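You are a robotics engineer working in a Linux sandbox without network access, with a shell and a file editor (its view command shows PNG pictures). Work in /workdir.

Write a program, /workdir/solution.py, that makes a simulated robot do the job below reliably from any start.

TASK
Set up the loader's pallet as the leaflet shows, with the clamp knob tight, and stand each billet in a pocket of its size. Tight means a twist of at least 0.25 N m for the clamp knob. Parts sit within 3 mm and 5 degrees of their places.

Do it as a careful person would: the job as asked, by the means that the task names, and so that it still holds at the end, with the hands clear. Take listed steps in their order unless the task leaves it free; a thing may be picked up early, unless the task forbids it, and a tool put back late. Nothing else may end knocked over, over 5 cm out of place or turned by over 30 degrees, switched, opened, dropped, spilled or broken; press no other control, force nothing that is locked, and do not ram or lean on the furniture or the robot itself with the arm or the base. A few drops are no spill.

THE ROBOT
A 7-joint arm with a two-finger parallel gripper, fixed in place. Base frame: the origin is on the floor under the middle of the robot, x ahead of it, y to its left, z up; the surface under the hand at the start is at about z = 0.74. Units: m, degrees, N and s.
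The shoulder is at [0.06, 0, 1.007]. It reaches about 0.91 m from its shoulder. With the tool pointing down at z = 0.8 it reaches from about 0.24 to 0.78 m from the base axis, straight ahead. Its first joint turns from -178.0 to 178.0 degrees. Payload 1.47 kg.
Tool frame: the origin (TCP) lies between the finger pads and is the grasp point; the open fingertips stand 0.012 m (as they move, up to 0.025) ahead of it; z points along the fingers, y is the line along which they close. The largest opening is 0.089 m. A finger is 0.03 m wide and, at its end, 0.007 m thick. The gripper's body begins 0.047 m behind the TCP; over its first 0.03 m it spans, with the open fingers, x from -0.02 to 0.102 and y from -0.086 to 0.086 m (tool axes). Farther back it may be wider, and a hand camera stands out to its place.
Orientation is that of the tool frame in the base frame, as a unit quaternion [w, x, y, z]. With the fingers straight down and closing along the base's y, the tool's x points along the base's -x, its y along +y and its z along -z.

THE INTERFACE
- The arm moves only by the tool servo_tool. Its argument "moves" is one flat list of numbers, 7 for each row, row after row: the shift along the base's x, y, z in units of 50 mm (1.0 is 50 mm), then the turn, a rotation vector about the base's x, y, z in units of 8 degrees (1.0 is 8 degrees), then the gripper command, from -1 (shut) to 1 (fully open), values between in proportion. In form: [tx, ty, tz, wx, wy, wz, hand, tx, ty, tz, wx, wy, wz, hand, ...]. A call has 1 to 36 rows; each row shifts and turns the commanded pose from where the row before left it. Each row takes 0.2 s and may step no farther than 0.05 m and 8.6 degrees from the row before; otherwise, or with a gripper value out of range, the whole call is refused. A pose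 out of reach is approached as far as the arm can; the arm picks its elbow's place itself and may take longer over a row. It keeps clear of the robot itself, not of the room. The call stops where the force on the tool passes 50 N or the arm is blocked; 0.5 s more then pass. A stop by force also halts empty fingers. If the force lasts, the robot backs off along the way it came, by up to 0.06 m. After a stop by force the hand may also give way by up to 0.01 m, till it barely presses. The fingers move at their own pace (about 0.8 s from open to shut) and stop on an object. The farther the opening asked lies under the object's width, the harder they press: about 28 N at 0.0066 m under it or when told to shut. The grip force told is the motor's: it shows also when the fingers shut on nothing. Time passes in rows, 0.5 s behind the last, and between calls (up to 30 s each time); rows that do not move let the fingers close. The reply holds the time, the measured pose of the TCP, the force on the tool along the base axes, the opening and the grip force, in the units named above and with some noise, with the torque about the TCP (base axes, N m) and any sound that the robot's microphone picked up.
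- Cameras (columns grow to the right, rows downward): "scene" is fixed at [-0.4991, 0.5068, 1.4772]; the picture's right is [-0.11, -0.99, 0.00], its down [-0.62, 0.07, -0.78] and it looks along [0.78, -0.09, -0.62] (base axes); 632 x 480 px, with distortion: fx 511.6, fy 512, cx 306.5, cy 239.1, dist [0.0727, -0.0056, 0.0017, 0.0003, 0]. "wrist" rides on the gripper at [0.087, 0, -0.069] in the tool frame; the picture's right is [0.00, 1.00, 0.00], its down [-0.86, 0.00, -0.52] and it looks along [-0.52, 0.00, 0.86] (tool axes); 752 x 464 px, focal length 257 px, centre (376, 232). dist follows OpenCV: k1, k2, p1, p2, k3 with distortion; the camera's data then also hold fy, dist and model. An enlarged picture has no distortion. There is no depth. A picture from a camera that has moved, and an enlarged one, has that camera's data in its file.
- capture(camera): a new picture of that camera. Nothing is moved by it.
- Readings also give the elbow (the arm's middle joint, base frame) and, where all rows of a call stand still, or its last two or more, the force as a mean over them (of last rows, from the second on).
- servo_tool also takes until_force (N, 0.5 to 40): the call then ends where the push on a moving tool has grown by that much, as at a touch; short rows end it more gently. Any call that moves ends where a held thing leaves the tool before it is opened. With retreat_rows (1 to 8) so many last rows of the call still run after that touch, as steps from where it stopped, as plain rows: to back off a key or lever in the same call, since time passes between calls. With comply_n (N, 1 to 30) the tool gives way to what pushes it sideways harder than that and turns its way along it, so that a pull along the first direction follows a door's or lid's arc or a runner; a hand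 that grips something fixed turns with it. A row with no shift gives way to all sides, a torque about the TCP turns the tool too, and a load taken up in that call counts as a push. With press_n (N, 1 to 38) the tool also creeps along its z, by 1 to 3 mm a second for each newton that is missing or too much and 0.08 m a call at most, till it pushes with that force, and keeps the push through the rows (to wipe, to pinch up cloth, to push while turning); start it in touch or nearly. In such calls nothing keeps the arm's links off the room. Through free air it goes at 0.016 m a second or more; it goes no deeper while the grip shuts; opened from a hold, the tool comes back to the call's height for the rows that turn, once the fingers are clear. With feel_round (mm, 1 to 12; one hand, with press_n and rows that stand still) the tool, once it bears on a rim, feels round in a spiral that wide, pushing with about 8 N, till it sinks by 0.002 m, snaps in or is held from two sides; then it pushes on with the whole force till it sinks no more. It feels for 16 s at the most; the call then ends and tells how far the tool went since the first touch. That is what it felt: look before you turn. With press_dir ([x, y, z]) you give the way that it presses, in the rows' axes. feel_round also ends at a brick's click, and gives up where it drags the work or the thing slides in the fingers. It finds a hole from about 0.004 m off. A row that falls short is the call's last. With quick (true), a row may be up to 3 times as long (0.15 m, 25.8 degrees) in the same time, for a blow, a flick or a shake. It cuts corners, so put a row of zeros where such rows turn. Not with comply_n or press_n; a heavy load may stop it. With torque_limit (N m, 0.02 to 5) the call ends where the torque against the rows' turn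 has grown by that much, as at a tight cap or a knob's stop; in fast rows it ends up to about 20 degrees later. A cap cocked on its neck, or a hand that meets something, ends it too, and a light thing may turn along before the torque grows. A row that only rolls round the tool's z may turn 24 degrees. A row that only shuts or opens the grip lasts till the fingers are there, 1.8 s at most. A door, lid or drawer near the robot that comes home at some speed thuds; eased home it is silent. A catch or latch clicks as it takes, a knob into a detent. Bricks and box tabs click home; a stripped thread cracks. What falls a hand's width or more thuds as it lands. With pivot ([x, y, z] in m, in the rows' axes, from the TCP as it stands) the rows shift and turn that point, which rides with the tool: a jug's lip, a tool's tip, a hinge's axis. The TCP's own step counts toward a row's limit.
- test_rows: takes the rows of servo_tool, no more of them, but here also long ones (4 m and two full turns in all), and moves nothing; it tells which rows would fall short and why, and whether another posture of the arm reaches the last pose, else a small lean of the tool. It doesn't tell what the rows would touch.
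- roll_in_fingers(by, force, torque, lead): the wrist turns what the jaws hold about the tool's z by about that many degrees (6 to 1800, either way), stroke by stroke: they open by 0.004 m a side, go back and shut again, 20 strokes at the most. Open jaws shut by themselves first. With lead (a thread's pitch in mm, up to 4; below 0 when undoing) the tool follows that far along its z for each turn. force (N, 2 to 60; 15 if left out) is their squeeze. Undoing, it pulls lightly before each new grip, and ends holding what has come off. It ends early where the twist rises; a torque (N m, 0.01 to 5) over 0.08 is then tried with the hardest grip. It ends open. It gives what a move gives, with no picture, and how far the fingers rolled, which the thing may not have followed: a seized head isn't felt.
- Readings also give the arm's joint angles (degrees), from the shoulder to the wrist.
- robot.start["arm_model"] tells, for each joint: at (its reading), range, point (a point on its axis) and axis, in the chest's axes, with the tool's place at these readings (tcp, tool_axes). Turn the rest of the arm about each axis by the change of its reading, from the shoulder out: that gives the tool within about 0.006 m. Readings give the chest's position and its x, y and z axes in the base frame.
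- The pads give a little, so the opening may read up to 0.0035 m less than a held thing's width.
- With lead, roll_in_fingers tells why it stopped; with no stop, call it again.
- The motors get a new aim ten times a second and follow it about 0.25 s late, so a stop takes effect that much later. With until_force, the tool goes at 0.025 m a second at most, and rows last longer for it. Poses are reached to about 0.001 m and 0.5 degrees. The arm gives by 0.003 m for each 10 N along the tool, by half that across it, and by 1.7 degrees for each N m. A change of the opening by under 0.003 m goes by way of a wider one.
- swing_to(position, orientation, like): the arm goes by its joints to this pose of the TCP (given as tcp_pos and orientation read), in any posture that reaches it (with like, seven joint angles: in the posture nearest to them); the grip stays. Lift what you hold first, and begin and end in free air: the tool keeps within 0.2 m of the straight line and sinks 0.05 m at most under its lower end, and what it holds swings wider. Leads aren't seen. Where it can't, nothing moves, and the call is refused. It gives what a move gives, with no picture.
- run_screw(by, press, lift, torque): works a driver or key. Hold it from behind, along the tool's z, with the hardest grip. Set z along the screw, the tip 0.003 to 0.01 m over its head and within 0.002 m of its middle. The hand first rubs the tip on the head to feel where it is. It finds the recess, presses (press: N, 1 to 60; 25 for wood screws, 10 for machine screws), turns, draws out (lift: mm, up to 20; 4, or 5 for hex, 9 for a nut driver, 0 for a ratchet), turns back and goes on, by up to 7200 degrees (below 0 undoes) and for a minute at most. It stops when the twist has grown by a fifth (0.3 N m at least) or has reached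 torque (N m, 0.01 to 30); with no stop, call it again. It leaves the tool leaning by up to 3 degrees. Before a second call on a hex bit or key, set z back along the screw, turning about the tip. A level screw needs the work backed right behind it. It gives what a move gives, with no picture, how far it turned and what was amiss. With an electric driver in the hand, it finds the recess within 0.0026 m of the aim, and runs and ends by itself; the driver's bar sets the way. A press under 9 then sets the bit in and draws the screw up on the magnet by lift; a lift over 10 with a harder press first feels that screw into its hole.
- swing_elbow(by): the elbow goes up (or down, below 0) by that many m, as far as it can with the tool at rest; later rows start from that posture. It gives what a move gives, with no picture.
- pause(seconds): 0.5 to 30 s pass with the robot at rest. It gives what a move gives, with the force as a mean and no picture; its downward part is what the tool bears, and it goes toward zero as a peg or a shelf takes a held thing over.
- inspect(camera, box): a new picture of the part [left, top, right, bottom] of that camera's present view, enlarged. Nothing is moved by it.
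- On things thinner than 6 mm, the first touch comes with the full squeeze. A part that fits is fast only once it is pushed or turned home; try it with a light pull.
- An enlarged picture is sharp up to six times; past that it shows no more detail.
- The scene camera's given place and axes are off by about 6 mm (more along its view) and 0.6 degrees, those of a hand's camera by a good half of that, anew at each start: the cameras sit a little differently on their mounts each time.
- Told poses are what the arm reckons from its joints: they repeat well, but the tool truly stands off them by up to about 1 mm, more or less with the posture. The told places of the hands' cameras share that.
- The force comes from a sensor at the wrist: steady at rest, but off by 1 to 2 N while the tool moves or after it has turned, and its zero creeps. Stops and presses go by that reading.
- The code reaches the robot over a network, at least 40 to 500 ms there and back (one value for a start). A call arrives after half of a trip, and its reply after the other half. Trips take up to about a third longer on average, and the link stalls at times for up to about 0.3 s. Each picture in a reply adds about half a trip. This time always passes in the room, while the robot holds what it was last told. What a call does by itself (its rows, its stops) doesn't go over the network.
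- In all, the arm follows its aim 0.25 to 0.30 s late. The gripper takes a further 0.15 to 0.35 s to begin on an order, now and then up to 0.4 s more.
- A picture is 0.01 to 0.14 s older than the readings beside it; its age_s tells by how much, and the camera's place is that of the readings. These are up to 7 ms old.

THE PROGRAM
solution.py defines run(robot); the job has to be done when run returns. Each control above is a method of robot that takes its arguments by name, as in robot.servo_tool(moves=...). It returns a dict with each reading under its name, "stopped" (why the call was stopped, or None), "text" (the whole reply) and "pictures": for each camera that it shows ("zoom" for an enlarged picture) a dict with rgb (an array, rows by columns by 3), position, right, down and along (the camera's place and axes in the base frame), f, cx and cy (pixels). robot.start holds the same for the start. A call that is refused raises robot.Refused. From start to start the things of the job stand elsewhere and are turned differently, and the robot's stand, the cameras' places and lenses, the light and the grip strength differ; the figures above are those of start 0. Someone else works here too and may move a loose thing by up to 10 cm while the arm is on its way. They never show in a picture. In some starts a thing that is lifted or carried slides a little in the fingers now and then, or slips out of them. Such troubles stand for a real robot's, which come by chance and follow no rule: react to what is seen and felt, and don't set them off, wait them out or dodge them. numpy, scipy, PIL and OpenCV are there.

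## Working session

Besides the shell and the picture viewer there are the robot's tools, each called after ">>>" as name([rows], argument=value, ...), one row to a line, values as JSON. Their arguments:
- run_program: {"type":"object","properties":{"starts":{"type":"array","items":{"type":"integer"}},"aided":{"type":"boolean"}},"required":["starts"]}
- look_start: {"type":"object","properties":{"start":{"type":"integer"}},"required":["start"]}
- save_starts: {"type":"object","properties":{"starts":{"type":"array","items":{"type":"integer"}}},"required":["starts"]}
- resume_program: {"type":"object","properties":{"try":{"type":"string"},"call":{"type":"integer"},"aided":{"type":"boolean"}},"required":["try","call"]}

Start 0 reads:
t: 0.0
tcp_pos: [0.4343, 0.2926, 1.0153]
orientation: [0.0, 0.0, 1.0, 0.0]
ft_force: [0.0, 0.0, 0.0]
moment: [0.0, 0.0, 0.0]
opening: 0.0887
finger_force: 0.1
joint angles: [37.3, -0.5, 0.7, 109.5, 0.0, 71.0, -142.0]
elbow: [0.0989, 0.0311, 1.3001]
chest position: [0.0001, -0.0, 1.0071]
chest axes: [[1.0, 0.0, 0.0], [0.0, 1.0, 0.0], [0.0, 0.0, 1.0]]
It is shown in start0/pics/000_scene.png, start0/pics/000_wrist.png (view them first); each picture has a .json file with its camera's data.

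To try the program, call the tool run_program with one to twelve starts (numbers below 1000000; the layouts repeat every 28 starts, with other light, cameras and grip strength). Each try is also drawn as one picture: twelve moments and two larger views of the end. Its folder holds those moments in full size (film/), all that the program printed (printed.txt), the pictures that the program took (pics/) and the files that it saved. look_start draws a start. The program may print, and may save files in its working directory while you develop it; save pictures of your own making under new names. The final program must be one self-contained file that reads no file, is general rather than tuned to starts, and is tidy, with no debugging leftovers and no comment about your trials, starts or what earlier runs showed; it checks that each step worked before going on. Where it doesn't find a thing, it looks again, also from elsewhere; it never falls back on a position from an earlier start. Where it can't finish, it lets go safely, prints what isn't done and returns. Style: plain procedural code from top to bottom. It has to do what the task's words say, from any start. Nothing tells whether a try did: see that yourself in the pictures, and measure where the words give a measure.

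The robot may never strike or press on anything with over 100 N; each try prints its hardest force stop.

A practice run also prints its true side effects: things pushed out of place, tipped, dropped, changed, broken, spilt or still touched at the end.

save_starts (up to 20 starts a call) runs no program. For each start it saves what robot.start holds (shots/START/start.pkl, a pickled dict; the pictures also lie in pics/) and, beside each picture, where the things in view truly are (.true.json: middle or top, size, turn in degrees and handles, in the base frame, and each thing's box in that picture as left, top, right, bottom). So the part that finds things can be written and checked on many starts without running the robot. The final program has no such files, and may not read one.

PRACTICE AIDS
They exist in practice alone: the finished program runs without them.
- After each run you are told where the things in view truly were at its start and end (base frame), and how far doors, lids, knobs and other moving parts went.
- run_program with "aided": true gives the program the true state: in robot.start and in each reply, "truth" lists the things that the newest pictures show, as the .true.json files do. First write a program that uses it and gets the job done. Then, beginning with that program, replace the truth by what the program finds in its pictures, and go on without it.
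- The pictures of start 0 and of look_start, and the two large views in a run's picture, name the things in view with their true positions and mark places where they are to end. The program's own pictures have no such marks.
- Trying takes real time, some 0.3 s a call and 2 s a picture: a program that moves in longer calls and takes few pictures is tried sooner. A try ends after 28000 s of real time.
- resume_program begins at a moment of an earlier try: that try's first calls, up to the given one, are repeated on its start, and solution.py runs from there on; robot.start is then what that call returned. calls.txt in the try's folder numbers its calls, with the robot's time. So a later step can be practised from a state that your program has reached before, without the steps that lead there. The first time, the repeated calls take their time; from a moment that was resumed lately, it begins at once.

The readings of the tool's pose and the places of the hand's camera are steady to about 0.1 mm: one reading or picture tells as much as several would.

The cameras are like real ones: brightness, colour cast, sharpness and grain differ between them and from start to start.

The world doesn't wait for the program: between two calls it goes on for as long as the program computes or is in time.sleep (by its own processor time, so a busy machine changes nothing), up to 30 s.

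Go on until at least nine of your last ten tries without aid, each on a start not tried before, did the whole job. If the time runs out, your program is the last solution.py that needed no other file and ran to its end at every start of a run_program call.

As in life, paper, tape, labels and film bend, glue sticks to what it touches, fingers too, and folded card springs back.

```bash
cd /workdir; ls -laR . | head -50; cat start0/pics/*.json; nproc; free -g; python3 -c "import cv2, scipy, numpy; print(cv2.__version__, scipy.__version__, numpy.__version__)"
```

```text
.:
total 16
drwxr-xr-x  4 agent agent 4096 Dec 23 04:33 .
drwxr-xr-x 22 root  root  4096 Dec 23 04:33 ..
drwxr-xr-x  2 agent agent 4096 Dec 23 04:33 pics
drwxr-xr-x  3 agent agent 4096 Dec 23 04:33 start0

./pics:
total 8
drwxr-xr-x 2 agent agent 4096 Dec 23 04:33 .
drwxr-xr-x 4 agent agent 4096 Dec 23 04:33 ..

./start0:
total 12
drwxr-xr-x 3 agent agent 4096 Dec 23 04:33 .
drwxr-xr-x 4 agent agent 4096 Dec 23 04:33 ..
drwxr-xr-x 2 agent agent 4096 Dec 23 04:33 pics

./start0/pics:
total 948
drwxr-xr-x 2 agent agent   4096 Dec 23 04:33 .
drwxr-xr-x 3 agent agent   4096 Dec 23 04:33 ..
-rw-r--r-- 1 agent agent    277 Jan  1  1970 000_scene.json
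-rw-r--r-- 1 agent agent 451171 Jan  1  1970 000_scene.png
-rw-r--r-- 1 agent agent    196 Jan  1  1970 000_wrist.json
-rw-r--r-- 1 agent agent 499467 Jan  1  1970 000_wrist.png
{"position": [-0.4991, 0.5068, 1.4772], "right": [-0.1118, -0.9937, 0.0], "down": [-0.6195, 0.0697, -0.7819], "along": [0.777, -0.0874, -0.6234], "f": 511.6, "cx": 306.5, "cy": 239.1, "fy": 512.0, "dist": [0.0727, -0.0056, 0.0017, 0.0003, 0], "model": "radial", "age_s": 0.019}{"position": [0.3473, 0.2929, 1.0852], "right": [-0.0006, 1.0, -0.0004], "down": [0.8557, 0.0008, 0.5176], "along": [0.5176, -0.0001, -0.8557], "f": 257.1, "cx": 376.0, "cy": 232.0, "age_s": 0.04}2
               total        used        free      shared  buff/cache   available
Mem:               3           0           3           0           0           3
Swap:              0           0           0
4.12.0 1.16.1 2.3.5
```

View /workdir/start0/pics/000_scene.png

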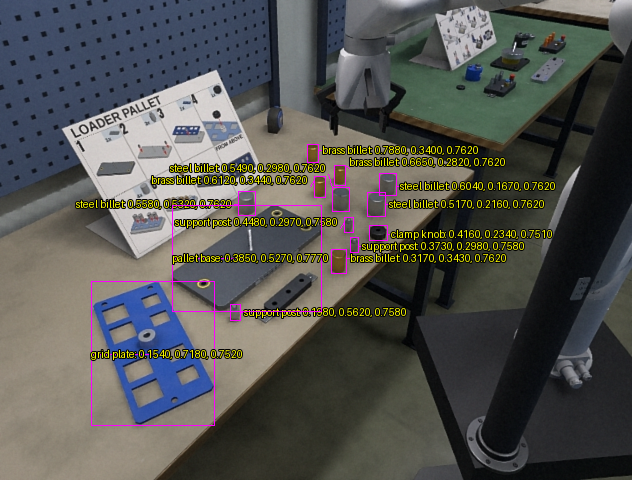

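View /workdir/start0/pics/000_wrist.png

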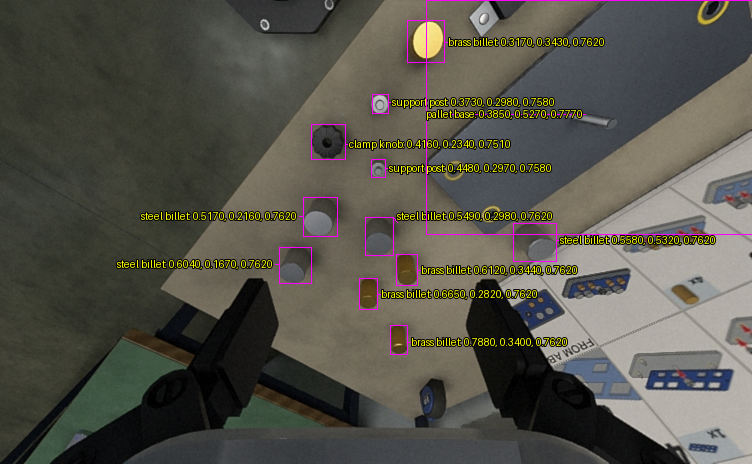

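>>> save_starts(starts=[0,1,2,3,4,5,6,7,8,9,10,11,12,13])

```text
shots/0: start.pkl, pics/000_scene.true.json, pics/000_wrist.true.json
shots/1: start.pkl, pics/000_scene.true.json, pics/000_wrist.true.json
shots/2: start.pkl, pics/000_scene.true.json, pics/000_wrist.true.json
shots/3: start.pkl, pics/000_scene.true.json, pics/000_wrist.true.json
shots/4: start.pkl, pics/000_scene.true.json, pics/000_wrist.true.json
shots/5: start.pkl, pics/000_scene.true.json, pics/000_wrist.true.json
shots/6: start.pkl, pics/000_scene.true.json, pics/000_wrist.true.json
shots/7: start.pkl, pics/000_scene.true.json, pics/000_wrist.true.json
shots/8: start.pkl, pics/000_scene.true.json, pics/000_wrist.true.json
shots/9: start.pkl, pics/000_scene.true.json, pics/000_wrist.true.json
shots/10: start.pkl, pics/000_scene.true.json, pics/000_wrist.true.json
shots/11: start.pkl, pics/000_scene.true.json, pics/000_wrist.true.json
shots/12: start.pkl, pics/000_scene.true.json, pics/000_wrist.true.json
shots/13: start.pkl, pics/000_scene.true.json, pics/000_wrist.true.json
```

>>> look_start(start=1)

```text
t: 0.0
tcp_pos: [0.3177, 0.3154, 1.022]
orientation: [0.0, 0.0, 1.0, 0.0]
ft_force: [0.0, 0.0, 0.0]
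moment: [0.0, 0.0, 0.0]
opening: 0.0888
finger_force: 0.0
joint angles: [49.8, -13.7, 0.9, 122.2, 0.2, 71.4, -129.4]
elbow: [0.048, -0.013, 1.304]
chest position: [-0.0, -0.0, 1.0069]
chest axes: [[1.0, 0.0, 0.0], [0.0, 1.0, 0.0], [0.0, 0.0, 1.0]]
pictures: runs/002_start1/pics/000_scene.png, runs/002_start1/pics/000_wrist.png
```

>>> save_starts(starts=[14,15,16,17,18,19,20,21,22,23,24,25,26,27])

```text
shots/14: start.pkl, pics/000_scene.true.json, pics/000_wrist.true.json
shots/15: start.pkl, pics/000_scene.true.json, pics/000_wrist.true.json
shots/16: start.pkl, pics/000_scene.true.json, pics/000_wrist.true.json
shots/17: start.pkl, pics/000_scene.true.json, pics/000_wrist.true.json
shots/18: start.pkl, pics/000_scene.true.json, pics/000_wrist.true.json
shots/19: start.pkl, pics/000_scene.true.json, pics/000_wrist.true.json
shots/20: start.pkl, pics/000_scene.true.json, pics/000_wrist.true.json
shots/21: start.pkl, pics/000_scene.true.json, pics/000_wrist.true.json
shots/22: start.pkl, pics/000_scene.true.json, pics/000_wrist.true.json
shots/23: start.pkl, pics/000_scene.true.json, pics/000_wrist.true.json
shots/24: start.pkl, pics/000_scene.true.json, pics/000_wrist.true.json
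shots/25: start.pkl, pics/000_scene.true.json, pics/000_wrist.true.json
shots/26: start.pkl, pics/000_scene.true.json, pics/000_wrist.true.json
shots/27: start.pkl, pics/000_scene.true.json, pics/000_wrist.true.json
```

```bash
cd /workdir; ls -R shots/0; cat shots/0/pics/000_scene.true.json; python3 -c "
import pickle
d=pickle.load(open('shots/0/start.pkl','rb'))
for k,v in d.items():
    if k=='pictures':
        for c,p in v.items():
            print(c,{a:(b if a!='rgb' else b.shape) for a,b in p.items()})
    else: print(k,v)
"
```

```text
shots/0:
pics
start.pkl

shots/0/pics:
000_scene.json
000_scene.png
000_scene.true.json
000_wrist.json
000_wrist.png
000_wrist.true.json
{"time_s": 0.0, "things": [{"name": "support post", "centre": [0.373, 0.298, 0.758], "size": [0.018, 0.018, 0.036], "yaw": 153.0, "tilt": 0, "foot_top_z": [0.74, 0.776], "box": [350, 237, 358, 252]}, {"name": "support post", "centre": [0.448, 0.297, 0.758], "size": [0.018, 0.018, 0.036], "yaw": 57.0, "tilt": 0, "foot_top_z": [0.74, 0.776], "box": [344, 217, 353, 232]}, {"name": "support post", "centre": [0.198, 0.562, 0.758], "size": [0.018, 0.018, 0.036], "yaw": 58.0, "tilt": 0, "foot_top_z": [0.74, 0.776], "box": [230, 304, 240, 320]}, {"name": "grid plate", "centre": [0.154, 0.718, 0.752], "size": [0.302, 0.13, 0.025], "yaw": 24.0, "tilt": 0, "foot_top_z": [0.74, 0.765], "box": [91, 281, 214, 425]}, {"name": "steel billet", "centre": [0.549, 0.298, 0.762], "size": [0.04, 0.04, 0.045], "yaw": -5.0, "tilt": 0, "foot_top_z": [0.74, 0.785], "box": [332, 187, 349, 211]}, {"name": "steel billet", "centre": [0.558, 0.532, 0.762], "size": [0.04, 0.04, 0.045], "yaw": -132.0, "tilt": 0, "foot_top_z": [0.74, 0.785], "box": [238, 191, 255, 215]}, {"name": "steel billet", "centre": [0.517, 0.216, 0.762],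 "size": [0.04, 0.04, 0.045], "yaw": -53.0, "tilt": 0, "foot_top_z": [0.74, 0.785], "box": [367, 192, 385, 216]}, {"name": "steel billet", "centre": [0.604, 0.167, 0.762], "size": [0.04, 0.04, 0.045], "yaw": -83.0, "tilt": 0, "foot_top_z": [0.74, 0.785], "box": [379, 173, 396, 195]}, {"name": "brass billet", "centre": [0.317, 0.343, 0.762], "size": [0.03, 0.03, 0.045], "yaw": -124.0, "tilt": 0, "foot_top_z": [0.74, 0.785], "box": [331, 249, 346, 273]}, {"name": "brass billet", "centre": [0.788, 0.34, 0.762], "size": [0.03, 0.03, 0.045], "yaw": -103.0, "tilt": 0, "foot_top_z": [0.74, 0.785], "box": [307, 144, 318, 162]}, {"name": "brass billet", "centre": [0.612, 0.344, 0.762], "size": [0.03, 0.03, 0.045], "yaw": 55.0, "tilt": 0, "foot_top_z": [0.74, 0.785], "box": [314, 176, 325, 197]}, {"name": "brass billet", "centre": [0.665, 0.282, 0.762], "size": [0.03, 0.03, 0.045], "yaw": -132.0, "tilt": 0, "foot_top_z": [0.74, 0.785], "box": [334, 165, 345, 185]}, {"name": "clamp knob", "centre": [0.416, 0.234, 0.751], "size": [0.04, 0.04, 0.022], "yaw": 88.0, "tilt": 0, "foot_top_z": [0.74, 0.762], "box": [369, 225, 387, 240]}, {"name": "pallet base", "centre": [0.385, 0.527, 0.777], "size": [0.33, 0.156, 0.075], "yaw": -45.0, "tilt": 0, "foot_top_z": [0.74, 0.815], "box": [172, 205, 321, 311]}]}stopped None
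text t: 0.0
tcp_pos: [0.4343, 0.2926, 1.0153]
orientation: [0.0, 0.0, 1.0, 0.0]
ft_force: [0.0, 0.0, 0.0]
moment: [0.0, 0.0, 0.0]
opening: 0.0887
finger_force: 0.1
joint angles: [37.3, -0.5, 0.7, 109.5, 0.0, 71.0, -142.0]
elbow: [0.0989, 0.0311, 1.3001]
chest position: [0.0001, -0.0, 1.0071]
chest axes: [[1.0, 0.0, 0.0], [0.0, 1.0, 0.0], [0.0, 0.0, 1.0]]
t 0.0
tcp_pos [0.4343, 0.2926, 1.0153]
orientation [0.0, 0.0, 1.0, 0.0]
ft_force [0.0, 0.0, 0.0]
moment [0.0, 0.0, 0.0]
opening 0.0887
finger_force 0.1
joint angles [37.3, -0.5, 0.7, 109.5, 0.0, 71.0, -142.0]
elbow [0.0989, 0.0311, 1.3001]
chest position [0.0001, -0.0, 1.0071]
chest axes [[1.0, 0.0, 0.0], [0.0, 1.0, 0.0], [0.0, 0.0, 1.0]]
scene {'position': array([-0.4991,  0.5068,  1.4772]), 'right': array([-0.1118, -0.9937,  0.    ]), 'down': array([-0.6195,  0.0697, -0.7819]), 'along': array([ 0.777 , -0.0874, -0.6234]), 'f': 511.6, 'cx': 306.5, 'cy': 239.1, 'fy': 512.0, 'dist': array([ 0.0727, -0.0056,  0.0017,  0.0003,  0.    ]), 'model': 'radial', 'age_s': 0.019, 'rgb': (480, 632, 3)}
wrist {'position': array([0.3473, 0.2929, 1.0852]), 'right': array([-6.e-04,  1.e+00, -4.e-04]), 'down': array([8.557e-01, 8.000e-04, 5.176e-01]), 'along': array([ 5.176e-01, -1.000e-04, -8.557e-01]), 'f': 257.1, 'cx': 376.0, 'cy': 232.0, 'age_s': 0.04, 'rgb': (464, 752, 3)}
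arm_model {'at': [37.28, -0.47, 0.74, 109.5, 0.0, 70.97, -142.0], 'range': [[-175.0, 175.0], [-116.0, 118.0], [-175.0, 175.0], [-3.0, 181.0], [-175.0, 175.0], [-95.0, 178.0], [-175.0, 175.0]], 'point': [[0.06, 0.0, 0.0], [0.06, 0.0, 0.0], [0.0581, -0.0015, 0.293], [0.0994, 0.0309, 0.2934], [0.3744, 0.2459, 0.255], [0.3744, 0.2459, 0.255], [0.4343, 0.2927, 0.158]], 'axis': [[0.0, 0.0, 1.0], [-0.6057, 0.7957, 0.0], [-0.0065, -0.005, 1.0], [-0.616, 0.7878, -0.0001], [0.7447, 0.5823, -0.3261], [-0.616, 0.7878, 0.0], [0.0001, 0.0, -1.0]], 'slides': [False, False, False, False, False, False, False], 'tcp': [0.4343, 0.2927, 0.0082], 'tool_axes': [[-1.0, -0.0004, -0.0001], [-0.0004, 1.0, 0.0], [0.0001, 0.0, -1.0]]}
```

View /workdir/runs/002_start1/pics/000_scene.png

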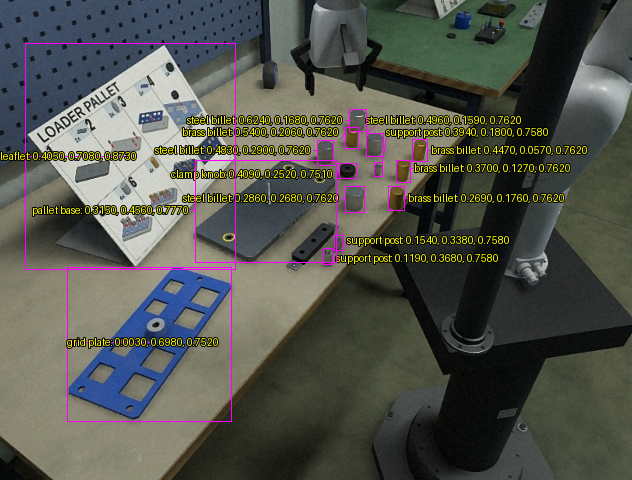

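```bash
cd /workdir; mkdir -p dev view; cat > dev/mont.py <<'E'
import pickle,cv2,numpy as np
for cam in ['scene','wrist']:
  for k in range(0,28,6):
    ims=[]
    for s in range(k,k+6):
        if s<28:
            im=pickle.load(open(f'shots/{s}/start.pkl','rb'))['pictures'][cam]['rgb'][:,:,::-1].copy()
            cv2.putText(im,str(s),(5,25),0,0.9,(0,255,255),2)
        else: im=im*0
        ims.append(im)
    cv2.imwrite(f'view/m_{cam}_{k}.jpg',np.vstack([np.hstack(ims[:3]),np.hstack(ims[3:])]),[1,92])
E
python3 dev/mont.py; python3 - <<'E'
import json,pickle,numpy as np
for s in range(28):
    d=pickle.load(open(f'/workdir/shots/{s}/start.pkl','rb'))
    T={}
    for c in ['scene','wrist']:
        for t in json.load(open(f'/workdir/shots/{s}/pics/000_{c}.true.json'))['things']:
            T[(t['name'],tuple(t['centre']))]=t
    names={}
    for (n,c),t in T.items(): names.setdefault(n,[]).append(t)
    print(s,d['tcp_pos'],d['pictures']['scene']['position'],{n:len(v) for n,v in names.items()})
    for n in ['pallet base','grid plate','leaflet']:
        for t in names.get(n,[]): print('     ',n,t['centre'],t['size'],t['yaw'],end=';')
    print('\n      r:',{n:[round(float(np.hypot(*t['centre'][:2])),2) for t in v] for n,v in names.items() if n not in ['leaflet']}, {tuple(t['size']) for n,v in names.items() if 'bil' in n for t in v})
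E
```

```text
0 [0.4343, 0.2926, 1.0153] [-0.4991  0.5068  1.4772] {'support post': 3, 'grid plate': 1, 'steel billet': 4, 'brass billet': 4, 'clamp knob': 1, 'pallet base': 1}
      pallet base [0.385, 0.527, 0.777] [0.33, 0.156, 0.075] -45.0;      grid plate [0.154, 0.718, 0.752] [0.302, 0.13, 0.025] 24.0;
      r: {'support post': [0.48, 0.54, 0.6], 'grid plate': [0.73], 'steel billet': [0.62, 0.77, 0.56, 0.63], 'brass billet': [0.47, 0.86, 0.7, 0.72], 'clamp knob': [0.48], 'pallet base': [0.65]} {(0.03, 0.03, 0.045), (0.04, 0.04, 0.045)}
1 [0.3177, 0.3154, 1.022] [-0.6343  0.5701  1.4842] {'support post': 3, 'grid plate': 1, 'steel billet': 4, 'brass billet': 4, 'clamp knob': 1, 'pallet base': 1, 'leaflet': 1}
      pallet base [0.315, 0.456, 0.777] [0.33, 0.156, 0.075] -45.0;      grid plate [0.003, 0.698, 0.752] [0.302, 0.13, 0.025] 146.0;      leaflet [0.405, 0.708, 0.873] [0.42, 0.193, 0.265] -33.0;
      r: {'support post': [0.37, 0.39, 0.43], 'grid plate': [0.7], 'steel billet': [0.39, 0.52, 0.56, 0.65], 'brass billet': [0.39, 0.32, 0.45, 0.58], 'clamp knob': [0.48], 'pallet base': [0.55]} {(0.03, 0.03, 0.045), (0.04, 0.04, 0.045)}
2 [0.3757, 0.1098, 1.0864] [-0.3302  0.507   1.7726] {'support post': 3, 'grid plate': 1, 'steel billet': 4, 'brass billet': 4, 'clamp knob': 1}
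      grid plate [0.107, 0.724, 0.752] [0.302, 0.13, 0.025] 87.0;
      r: {'support post': [0.42, 0.6, 0.57], 'grid plate': [0.73], 'steel billet': [0.42, 0.68, 0.89, 0.7], 'brass billet': [0.75, 0.73, 0.51, 0.58], 'clamp knob': [0.64]} {(0.03, 0.03, 0.045), (0.04, 0.04, 0.045)}
3 [0.4145, 0.1836, 1.0331] [-0.5364  0.7605  1.9106] {'support post': 3, 'grid plate': 1, 'steel billet': 4, 'brass billet': 4, 'clamp knob': 1, 'pallet base': 1}
      pallet base [0.35, 0.491, 0.777] [0.33, 0.156, 0.075] -45.0;      grid plate [0.067, 0.724, 0.752] [0.302, 0.13, 0.025] -174.0;
      r: {'support post': [0.54, 0.37, 0.71], 'grid plate': [0.73], 'steel billet': [0.64, 0.48, 0.63, 0.69], 'brass billet': [0.58, 0.42, 0.38, 0.7], 'clamp knob': [0.45], 'pallet base': [0.6]} {(0.03, 0.03, 0.045), (0.04, 0.04, 0.045)}
4 [0.4554, 0.0187, 1.0485] [-0.2988  0.7295  1.5069] {'support post': 3, 'grid plate': 1, 'steel billet': 4, 'brass billet': 4, 'clamp knob': 1, 'pallet base': 1}
      pallet base [0.491, 0.35, 0.777] [0.33, 0.156, 0.075] -45.0;      grid plate [0.24, 0.637, 0.752] [0.302, 0.13, 0.025] 128.0;
      r: {'support post': [0.41, 0.41, 0.45], 'grid plate': [0.68], 'steel billet': [0.88, 0.77, 0.6, 0.75], 'brass billet': [0.68, 0.7, 0.81, 0.76], 'clamp knob': [0.62], 'pallet base': [0.6]} {(0.03, 0.03, 0.045), (0.04, 0.04, 0.045)}
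5 [0.2557, 0.3586, 1.013] [-0.1349  0.9087  1.6193] {'support post': 3, 'grid plate': 1, 'steel billet': 4, 'brass billet': 4, 'clamp knob': 1, 'pallet base': 1}
      pallet base [0.35, 0.491, 0.777] [0.33, 0.156, 0.075] -45.0;      grid plate [0.063, 0.708, 0.752] [0.302, 0.13, 0.025] -123.0;
      r: {'support post': [0.51, 0.51, 0.55], 'grid plate': [0.71], 'steel billet': [0.4, 0.66, 0.58, 0.58], 'brass billet': [0.47, 0.76, 0.68, 0.72], 'clamp knob': [0.38], 'pallet base': [0.6]} {(0.03, 0.03, 0.045), (0.04, 0.04, 0.045)}
6 [0.452, -0.1, 0.9942] [-0.0452 -0.5997  1.3824] {'support post': 3, 'grid plate': 1, 'steel billet': 4, 'brass billet': 4, 'clamp knob': 1, 'pallet base': 1, 'leaflet': 1}
      pallet base [0.545, 0.1, 0.777] [0.33, 0.156, 0.075] -90.0;      grid plate [0.554, 0.442, 0.752] [0.302, 0.13, 0.025] 8.0;      leaflet [0.827, -0.018, 0.873] [0.42, 0.193, 0.265] -88.0;
      r: {'support post': [0.65, 0.46, 0.4], 'grid plate': [0.71], 'steel billet': [0.55, 0.35, 0.64, 0.47], 'brass billet': [0.43, 0.46, 0.67, 0.7], 'clamp knob': [0.36], 'pallet base': [0.55]} {(0.03, 0.03, 0.045), (0.04, 0.04, 0.045)}
7 [0.4036, -0.1843, 1.0586] [-0.1502  0.7648  1.5324] {'support post': 3, 'grid plate': 1, 'steel billet': 4, 'brass billet': 4, 'clamp knob': 1}
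      grid plate [0.497, 0.545, 0.752] [0.302, 0.13, 0.025] 62.0;
      r: {'support post': [0.38, 0.57, 0.43], 'grid plate': [0.74], 'steel billet': [0.4, 0.58, 0.48, 0.69], 'brass billet': [0.4, 0.53, 0.39, 0.77], 'clamp knob': [0.36]} {(0.03, 0.03, 0.045), (0.04, 0.04, 0.045)}
8 [-0.0522, 0.3976, 0.9881] [ 0.2998 -0.1638  1.7206] {'support post': 3, 'grid plate': 1, 'steel billet': 4, 'brass billet': 4, 'clamp knob': 1}
      grid plate [0.114, 0.762, 0.752] [0.302, 0.13, 0.025] 61.0;
      r: {'support post': [0.42, 0.49, 0.47], 'grid plate': [0.77], 'steel billet': [0.58, 0.47, 0.7, 0.64], 'brass billet': [0.89, 0.47, 0.4, 0.73], 'clamp knob': [0.55]} {(0.03, 0.03, 0.045), (0.04, 0.04, 0.045)}
9 [0.369, 0.1312, 1.0746] [-0.2388  0.6391  1.6237] {'support post': 3, 'grid plate': 1, 'steel billet': 4, 'brass billet': 4, 'clamp knob': 1}
      grid plate [0.191, 0.702, 0.752] [0.302, 0.13, 0.025] -120.0;
      r: {'support post': [0.54, 0.49, 0.56], 'grid plate': [0.73], 'steel billet': [0.5, 0.56, 0.81, 0.62], 'brass billet': [0.79, 0.46, 0.73, 0.75], 'clamp knob': [0.61]} {(0.03, 0.03, 0.045), (0.04, 0.04, 0.045)}
10 [0.3552, 0.1262, 1.068] [-0.2752  0.2859  1.6203] {'support post': 3, 'grid plate': 1, 'steel billet': 4, 'brass billet': 4, 'clamp knob': 1, 'pallet base': 1}
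      pallet base [0.421, 0.421, 0.777] [0.33, 0.156, 0.075] -45.0;      grid plate [0.184, 0.705, 0.752] [0.302, 0.13, 0.025] -112.0;
      r: {'support post': [0.48, 0.45, 0.71], 'grid plate': [0.73], 'steel billet': [0.83, 0.72, 0.69, 0.54], 'brass billet': [0.61, 0.54, 0.79, 0.66], 'clamp knob': [0.64], 'pallet base': [0.6]} {(0.03, 0.03, 0.045), (0.04, 0.04, 0.045)}
11 [0.4593, 0.2712, 0.9798] [-0.4634  0.3519  1.4166] {'support post': 3, 'grid plate': 1, 'steel billet': 4, 'brass billet': 4, 'clamp knob': 1, 'pallet base': 1, 'leaflet': 1}
      pallet base [0.385, 0.385, 0.777] [0.33, 0.156, 0.075] -45.0;      grid plate [0.142, 0.54, 0.752] [0.302, 0.13, 0.025] -126.0;      leaflet [0.608, 0.548, 0.873] [0.42, 0.193, 0.265] -40.0;
      r: {'support post': [0.41, 0.36, 0.33], 'grid plate': [0.56], 'steel billet': [0.48, 0.65, 0.55, 0.8], 'brass billet': [0.69, 0.34, 0.85, 0.62], 'clamp knob': [0.43], 'pallet base': [0.54]} {(0.03, 0.03, 0.045), (0.04, 0.04, 0.045)}
12 [0.4754, 0.2432, 1.0038] [-0.2511  0.9663  1.4251] {'support post': 3, 'grid plate': 1, 'steel billet': 4, 'brass billet': 4, 'clamp knob': 1, 'pallet base': 1}
      pallet base [0.385, 0.527, 0.777] [0.33, 0.156, 0.075] -45.0;      grid plate [0.124, 0.755, 0.752] [0.302, 0.13, 0.025] -143.0;
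      r: {'support post': [0.45, 0.45, 0.66], 'grid plate': [0.77], 'steel billet': [0.65, 0.7, 0.55, 0.77], 'brass billet': [0.49, 0.47, 0.57, 0.75], 'clamp knob': [0.55], 'pallet base': [0.65]} {(0.03, 0.03, 0.045), (0.04, 0.04, 0.045)}
13 [0.4073, 0.3455, 1.0765] [-0.5647  0.4758  1.4893] {'support post': 3, 'grid plate': 1, 'steel billet': 4, 'brass billet': 4, 'clamp knob': 1, 'pallet base': 1}
      pallet base [0.35, 0.562, 0.777] [0.33, 0.156, 0.075] -45.0;      grid plate [0.08, 0.795, 0.752] [0.302, 0.13, 0.025] -167.0;
      r: {'support post': [0.51, 0.58, 0.53], 'grid plate': [0.8], 'steel billet': [0.74, 0.59, 0.46, 0.67], 'brass billet': [0.64, 0.76, 0.46, 0.5], 'clamp knob': [0.54], 'pallet base': [0.66]} {(0.03, 0.03, 0.045), (0.04, 0.04, 0.045)}
14 [0.1711, 0.3366, 0.9955] [ 0.7963 -0.2854  1.5674] {'support post': 3, 'grid plate': 1, 'steel billet': 4, 'brass billet': 4, 'clamp knob': 1, 'pallet base': 1}
      pallet base [0.491, 0.491, 0.777] [0.33, 0.156, 0.075] -45.0;      grid plate [0.252, 0.783, 0.752] [0.302, 0.13, 0.025] -95.0;
      r: {'support post': [0.61, 0.59, 0.64], 'grid plate': [0.82], 'steel billet': [0.79, 0.51, 0.76, 0.9], 'brass billet': [0.6, 0.76, 0.67, 0.76], 'clamp knob': [0.55], 'pallet base': [0.69]} {(0.03, 0.03, 0.045), (0.04, 0.04, 0.045)}
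15 [0.4426, 0.1921, 1.0412] [-0.677   0.4914  1.4713] {'support post': 3, 'grid plate': 1, 'steel billet': 4, 'brass billet': 4, 'clamp knob': 1}
      grid plate [0.002, 0.758, 0.752] [0.302, 0.13, 0.025] 153.0;
      r: {'support post': [0.42, 0.44, 0.51], 'grid plate': [0.76], 'steel billet': [0.54, 0.81, 0.44, 0.69], 'brass billet': [0.45, 0.46, 0.71, 0.55], 'clamp knob': [0.74]} {(0.03, 0.03, 0.045), (0.04, 0.04, 0.045)}
16 [-0.0056, 0.414, 1.0798] [ 0.5238 -0.5001  1.8171] {'support post': 3, 'grid plate': 1, 'steel billet': 4, 'brass billet': 4, 'clamp knob': 1}
      grid plate [0.095, 0.683, 0.752] [0.302, 0.13, 0.025] 46.0;
      r: {'support post': [0.41, 0.46, 0.42], 'grid plate': [0.69], 'steel billet': [0.71, 0.56, 0.83, 0.73], 'brass billet': [0.64, 0.39, 0.64, 0.49], 'clamp knob': [0.56]} {(0.03, 0.03, 0.045), (0.04, 0.04, 0.045)}
17 [0.3733, -0.2607, 0.9845] [0.0065 0.82   1.4584] {'support post': 3, 'grid plate': 1, 'steel billet': 4, 'brass billet': 4, 'clamp knob': 1}
      grid plate [0.646, 0.535, 0.752] [0.302, 0.13, 0.025] -162.0;
      r: {'support post': [0.42, 0.48, 0.83], 'grid plate': [0.84], 'steel billet': [0.58, 0.41, 0.68, 0.56], 'brass billet': [0.47, 0.73, 0.67, 0.46], 'clamp knob': [0.62]} {(0.03, 0.03, 0.045), (0.04, 0.04, 0.045)}
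18 [0.4102, 0.1195, 1.0257] [-0.317   0.5322  1.6496] {'support post': 3, 'grid plate': 1, 'steel billet': 4, 'brass billet': 4, 'clamp knob': 1, 'pallet base': 1}
      pallet base [0.456, 0.385, 0.777] [0.33, 0.156, 0.075] -45.0;      grid plate [0.165, 0.644, 0.752] [0.302, 0.13, 0.025] -84.0;
      r: {'support post': [0.47, 0.43, 0.58], 'grid plate': [0.66], 'steel billet': [0.48, 0.51, 0.74, 0.82], 'brass billet': [0.88, 0.61, 0.73, 0.74], 'clamp knob': [0.58], 'pallet base': [0.6]} {(0.03, 0.03, 0.045), (0.04, 0.04, 0.045)}
19 [0.46, 0.0484, 1.037] [-0.7631  0.4758  1.6388] {'support post': 3, 'grid plate': 1, 'steel billet': 4, 'brass billet': 4, 'clamp knob': 1}
      grid plate [0.12, 0.681, 0.752] [0.302, 0.13, 0.025] -161.0;
      r: {'support post': [0.44, 0.46, 0.53], 'grid plate': [0.69], 'steel billet': [0.54, 0.87, 0.7, 0.72], 'brass billet': [0.58, 0.68, 0.72, 0.49], 'clamp knob': [0.4]} {(0.03, 0.03, 0.045), (0.04, 0.04, 0.045)}
20 [0.1592, 0.3878, 1.0352] [ 0.611  -0.2153  1.5358] {'support post': 3, 'grid plate': 1, 'steel billet': 4, 'brass billet': 4, 'clamp knob': 1, 'pallet base': 1}
      pallet base [0.35, 0.491, 0.777] [0.33, 0.156, 0.075] -45.0;      grid plate [0.063, 0.685, 0.752] [0.302, 0.13, 0.025] 79.0;
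      r: {'support post': [0.55, 0.46, 0.54], 'grid plate': [0.69], 'steel billet': [0.47, 0.65, 0.59, 0.88], 'brass billet': [0.71, 0.73, 0.72, 0.69], 'clamp knob': [0.46], 'pallet base': [0.6]} {(0.03, 0.03, 0.045), (0.04, 0.04, 0.045)}
21 [0.1584, 0.4559, 0.9882] [ 0.4879 -0.5371  1.3803] {'support post': 3, 'grid plate': 1, 'steel billet': 4, 'brass billet': 4, 'clamp knob': 1, 'pallet base': 1}
      pallet base [0.385, 0.385, 0.777] [0.33, 0.156, 0.075] -45.0;      grid plate [0.161, 0.668, 0.752] [0.302, 0.13, 0.025] -163.0;
      r: {'support post': [0.43, 0.4, 0.48], 'grid plate': [0.69], 'steel billet': [0.71, 0.69, 0.47, 0.39], 'brass billet': [0.54, 0.41, 0.56, 0.61], 'clamp knob': [0.66], 'pallet base': [0.54]} {(0.03, 0.03, 0.045), (0.04, 0.04, 0.045)}
22 [0.3919, 0.143, 1.0724] [-0.15    0.5241  1.6948] {'support post': 3, 'grid plate': 1, 'steel billet': 4, 'brass billet': 4, 'clamp knob': 1}
      grid plate [0.27, 0.784, 0.752] [0.302, 0.13, 0.025] 50.0;
      r: {'support post': [0.64, 0.53, 0.77], 'grid plate': [0.83], 'steel billet': [0.44, 0.58, 0.59, 0.74], 'brass billet': [0.75, 0.66, 0.71, 0.79], 'clamp knob': [0.54]} {(0.03, 0.03, 0.045), (0.04, 0.04, 0.045)}
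23 [0.3623, 0.3889, 1.0258] [ 0.2873 -0.5077  1.5228] {'support post': 3, 'grid plate': 1, 'steel billet': 4, 'brass billet': 4, 'clamp knob': 1}
      grid plate [0.721, 0.533, 0.752] [0.302, 0.13, 0.025] -136.0;
      r: {'support post': [0.55, 0.5, 0.66], 'grid plate': [0.9], 'steel billet': [0.72, 0.64, 0.56, 0.77], 'brass billet': [0.54, 0.72, 0.56, 0.9], 'clamp knob': [0.62]} {(0.03, 0.03, 0.045), (0.04, 0.04, 0.045)}
24 [0.4558, 0.2612, 1.038] [-0.2563  0.5887  1.5691] {'support post': 3, 'grid plate': 1, 'steel billet': 4, 'brass billet': 4, 'clamp knob': 1, 'pallet base': 1, 'leaflet': 1}
      pallet base [0.385, 0.385, 0.777] [0.33, 0.156, 0.075] -45.0;      grid plate [0.148, 0.591, 0.752] [0.302, 0.13, 0.025] -152.0;      leaflet [0.545, 0.629, 0.873] [0.42, 0.193, 0.265] -42.0;
      r: {'support post': [0.48, 0.38, 0.43], 'grid plate': [0.61], 'steel billet': [0.41, 0.67, 0.84, 0.69], 'brass billet': [0.53, 0.75, 0.54, 0.61], 'clamp knob': [0.43], 'pallet base': [0.54]} {(0.03, 0.03, 0.045), (0.04, 0.04, 0.045)}
25 [0.3026, 0.311, 1.0366] [-0.3859  0.356   1.5136] {'support post': 3, 'grid plate': 1, 'steel billet': 4, 'brass billet': 4, 'clamp knob': 1, 'pallet base': 1, 'leaflet': 1}
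      pallet base [0.421, 0.35, 0.777] [0.33, 0.156, 0.075] -45.0;      grid plate [0.194, 0.659, 0.752] [0.302, 0.13, 0.025] -155.0;      leaflet [0.618, 0.518, 0.873] [0.42, 0.193, 0.265] -44.0;
      r: {'support post': [0.44, 0.37, 0.67], 'grid plate': [0.69], 'steel billet': [0.53, 0.72, 0.69, 0.68], 'brass billet': [0.4, 0.45, 0.57, 0.62], 'clamp knob': [0.62], 'pallet base': [0.55]} {(0.03, 0.03, 0.045), (0.04, 0.04, 0.045)}
26 [0.3668, -0.0448, 1.0819] [ 0.6246 -0.5414  1.8169] {'support post': 3, 'grid plate': 1, 'steel billet': 4, 'brass billet': 4, 'clamp knob': 1}
      grid plate [0.184, 0.689, 0.752] [0.302, 0.13, 0.025] -153.0;
      r: {'support post': [0.54, 0.54, 0.46], 'grid plate': [0.71], 'steel billet': [0.51, 0.62, 0.75, 0.57], 'brass billet': [0.71, 0.61, 0.67, 0.86], 'clamp knob': [0.45]} {(0.03, 0.03, 0.045), (0.04, 0.04, 0.045)}
27 [0.2536, 0.3611, 1.0146] [ 0.4278 -0.2381  1.735 ] {'support post': 3, 'grid plate': 1, 'steel billet': 4, 'brass billet': 4, 'clamp knob': 1, 'pallet base': 1, 'leaflet': 1}
      pallet base [0.35, 0.421, 0.777] [0.33, 0.156, 0.075] -45.0;      grid plate [0.056, 0.68, 0.752] [0.302, 0.13, 0.025] -5.0;      leaflet [0.518, 0.643, 0.873] [0.42, 0.193, 0.265] -44.0;
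      r: {'support post': [0.32, 0.51, 0.44], 'grid plate': [0.68], 'steel billet': [0.67, 0.43, 0.56, 0.83], 'brass billet': [0.69, 0.39, 0.72, 0.63], 'clamp knob': [0.57], 'pallet base': [0.55]} {(0.03, 0.03, 0.045), (0.04, 0.04, 0.045)}
```

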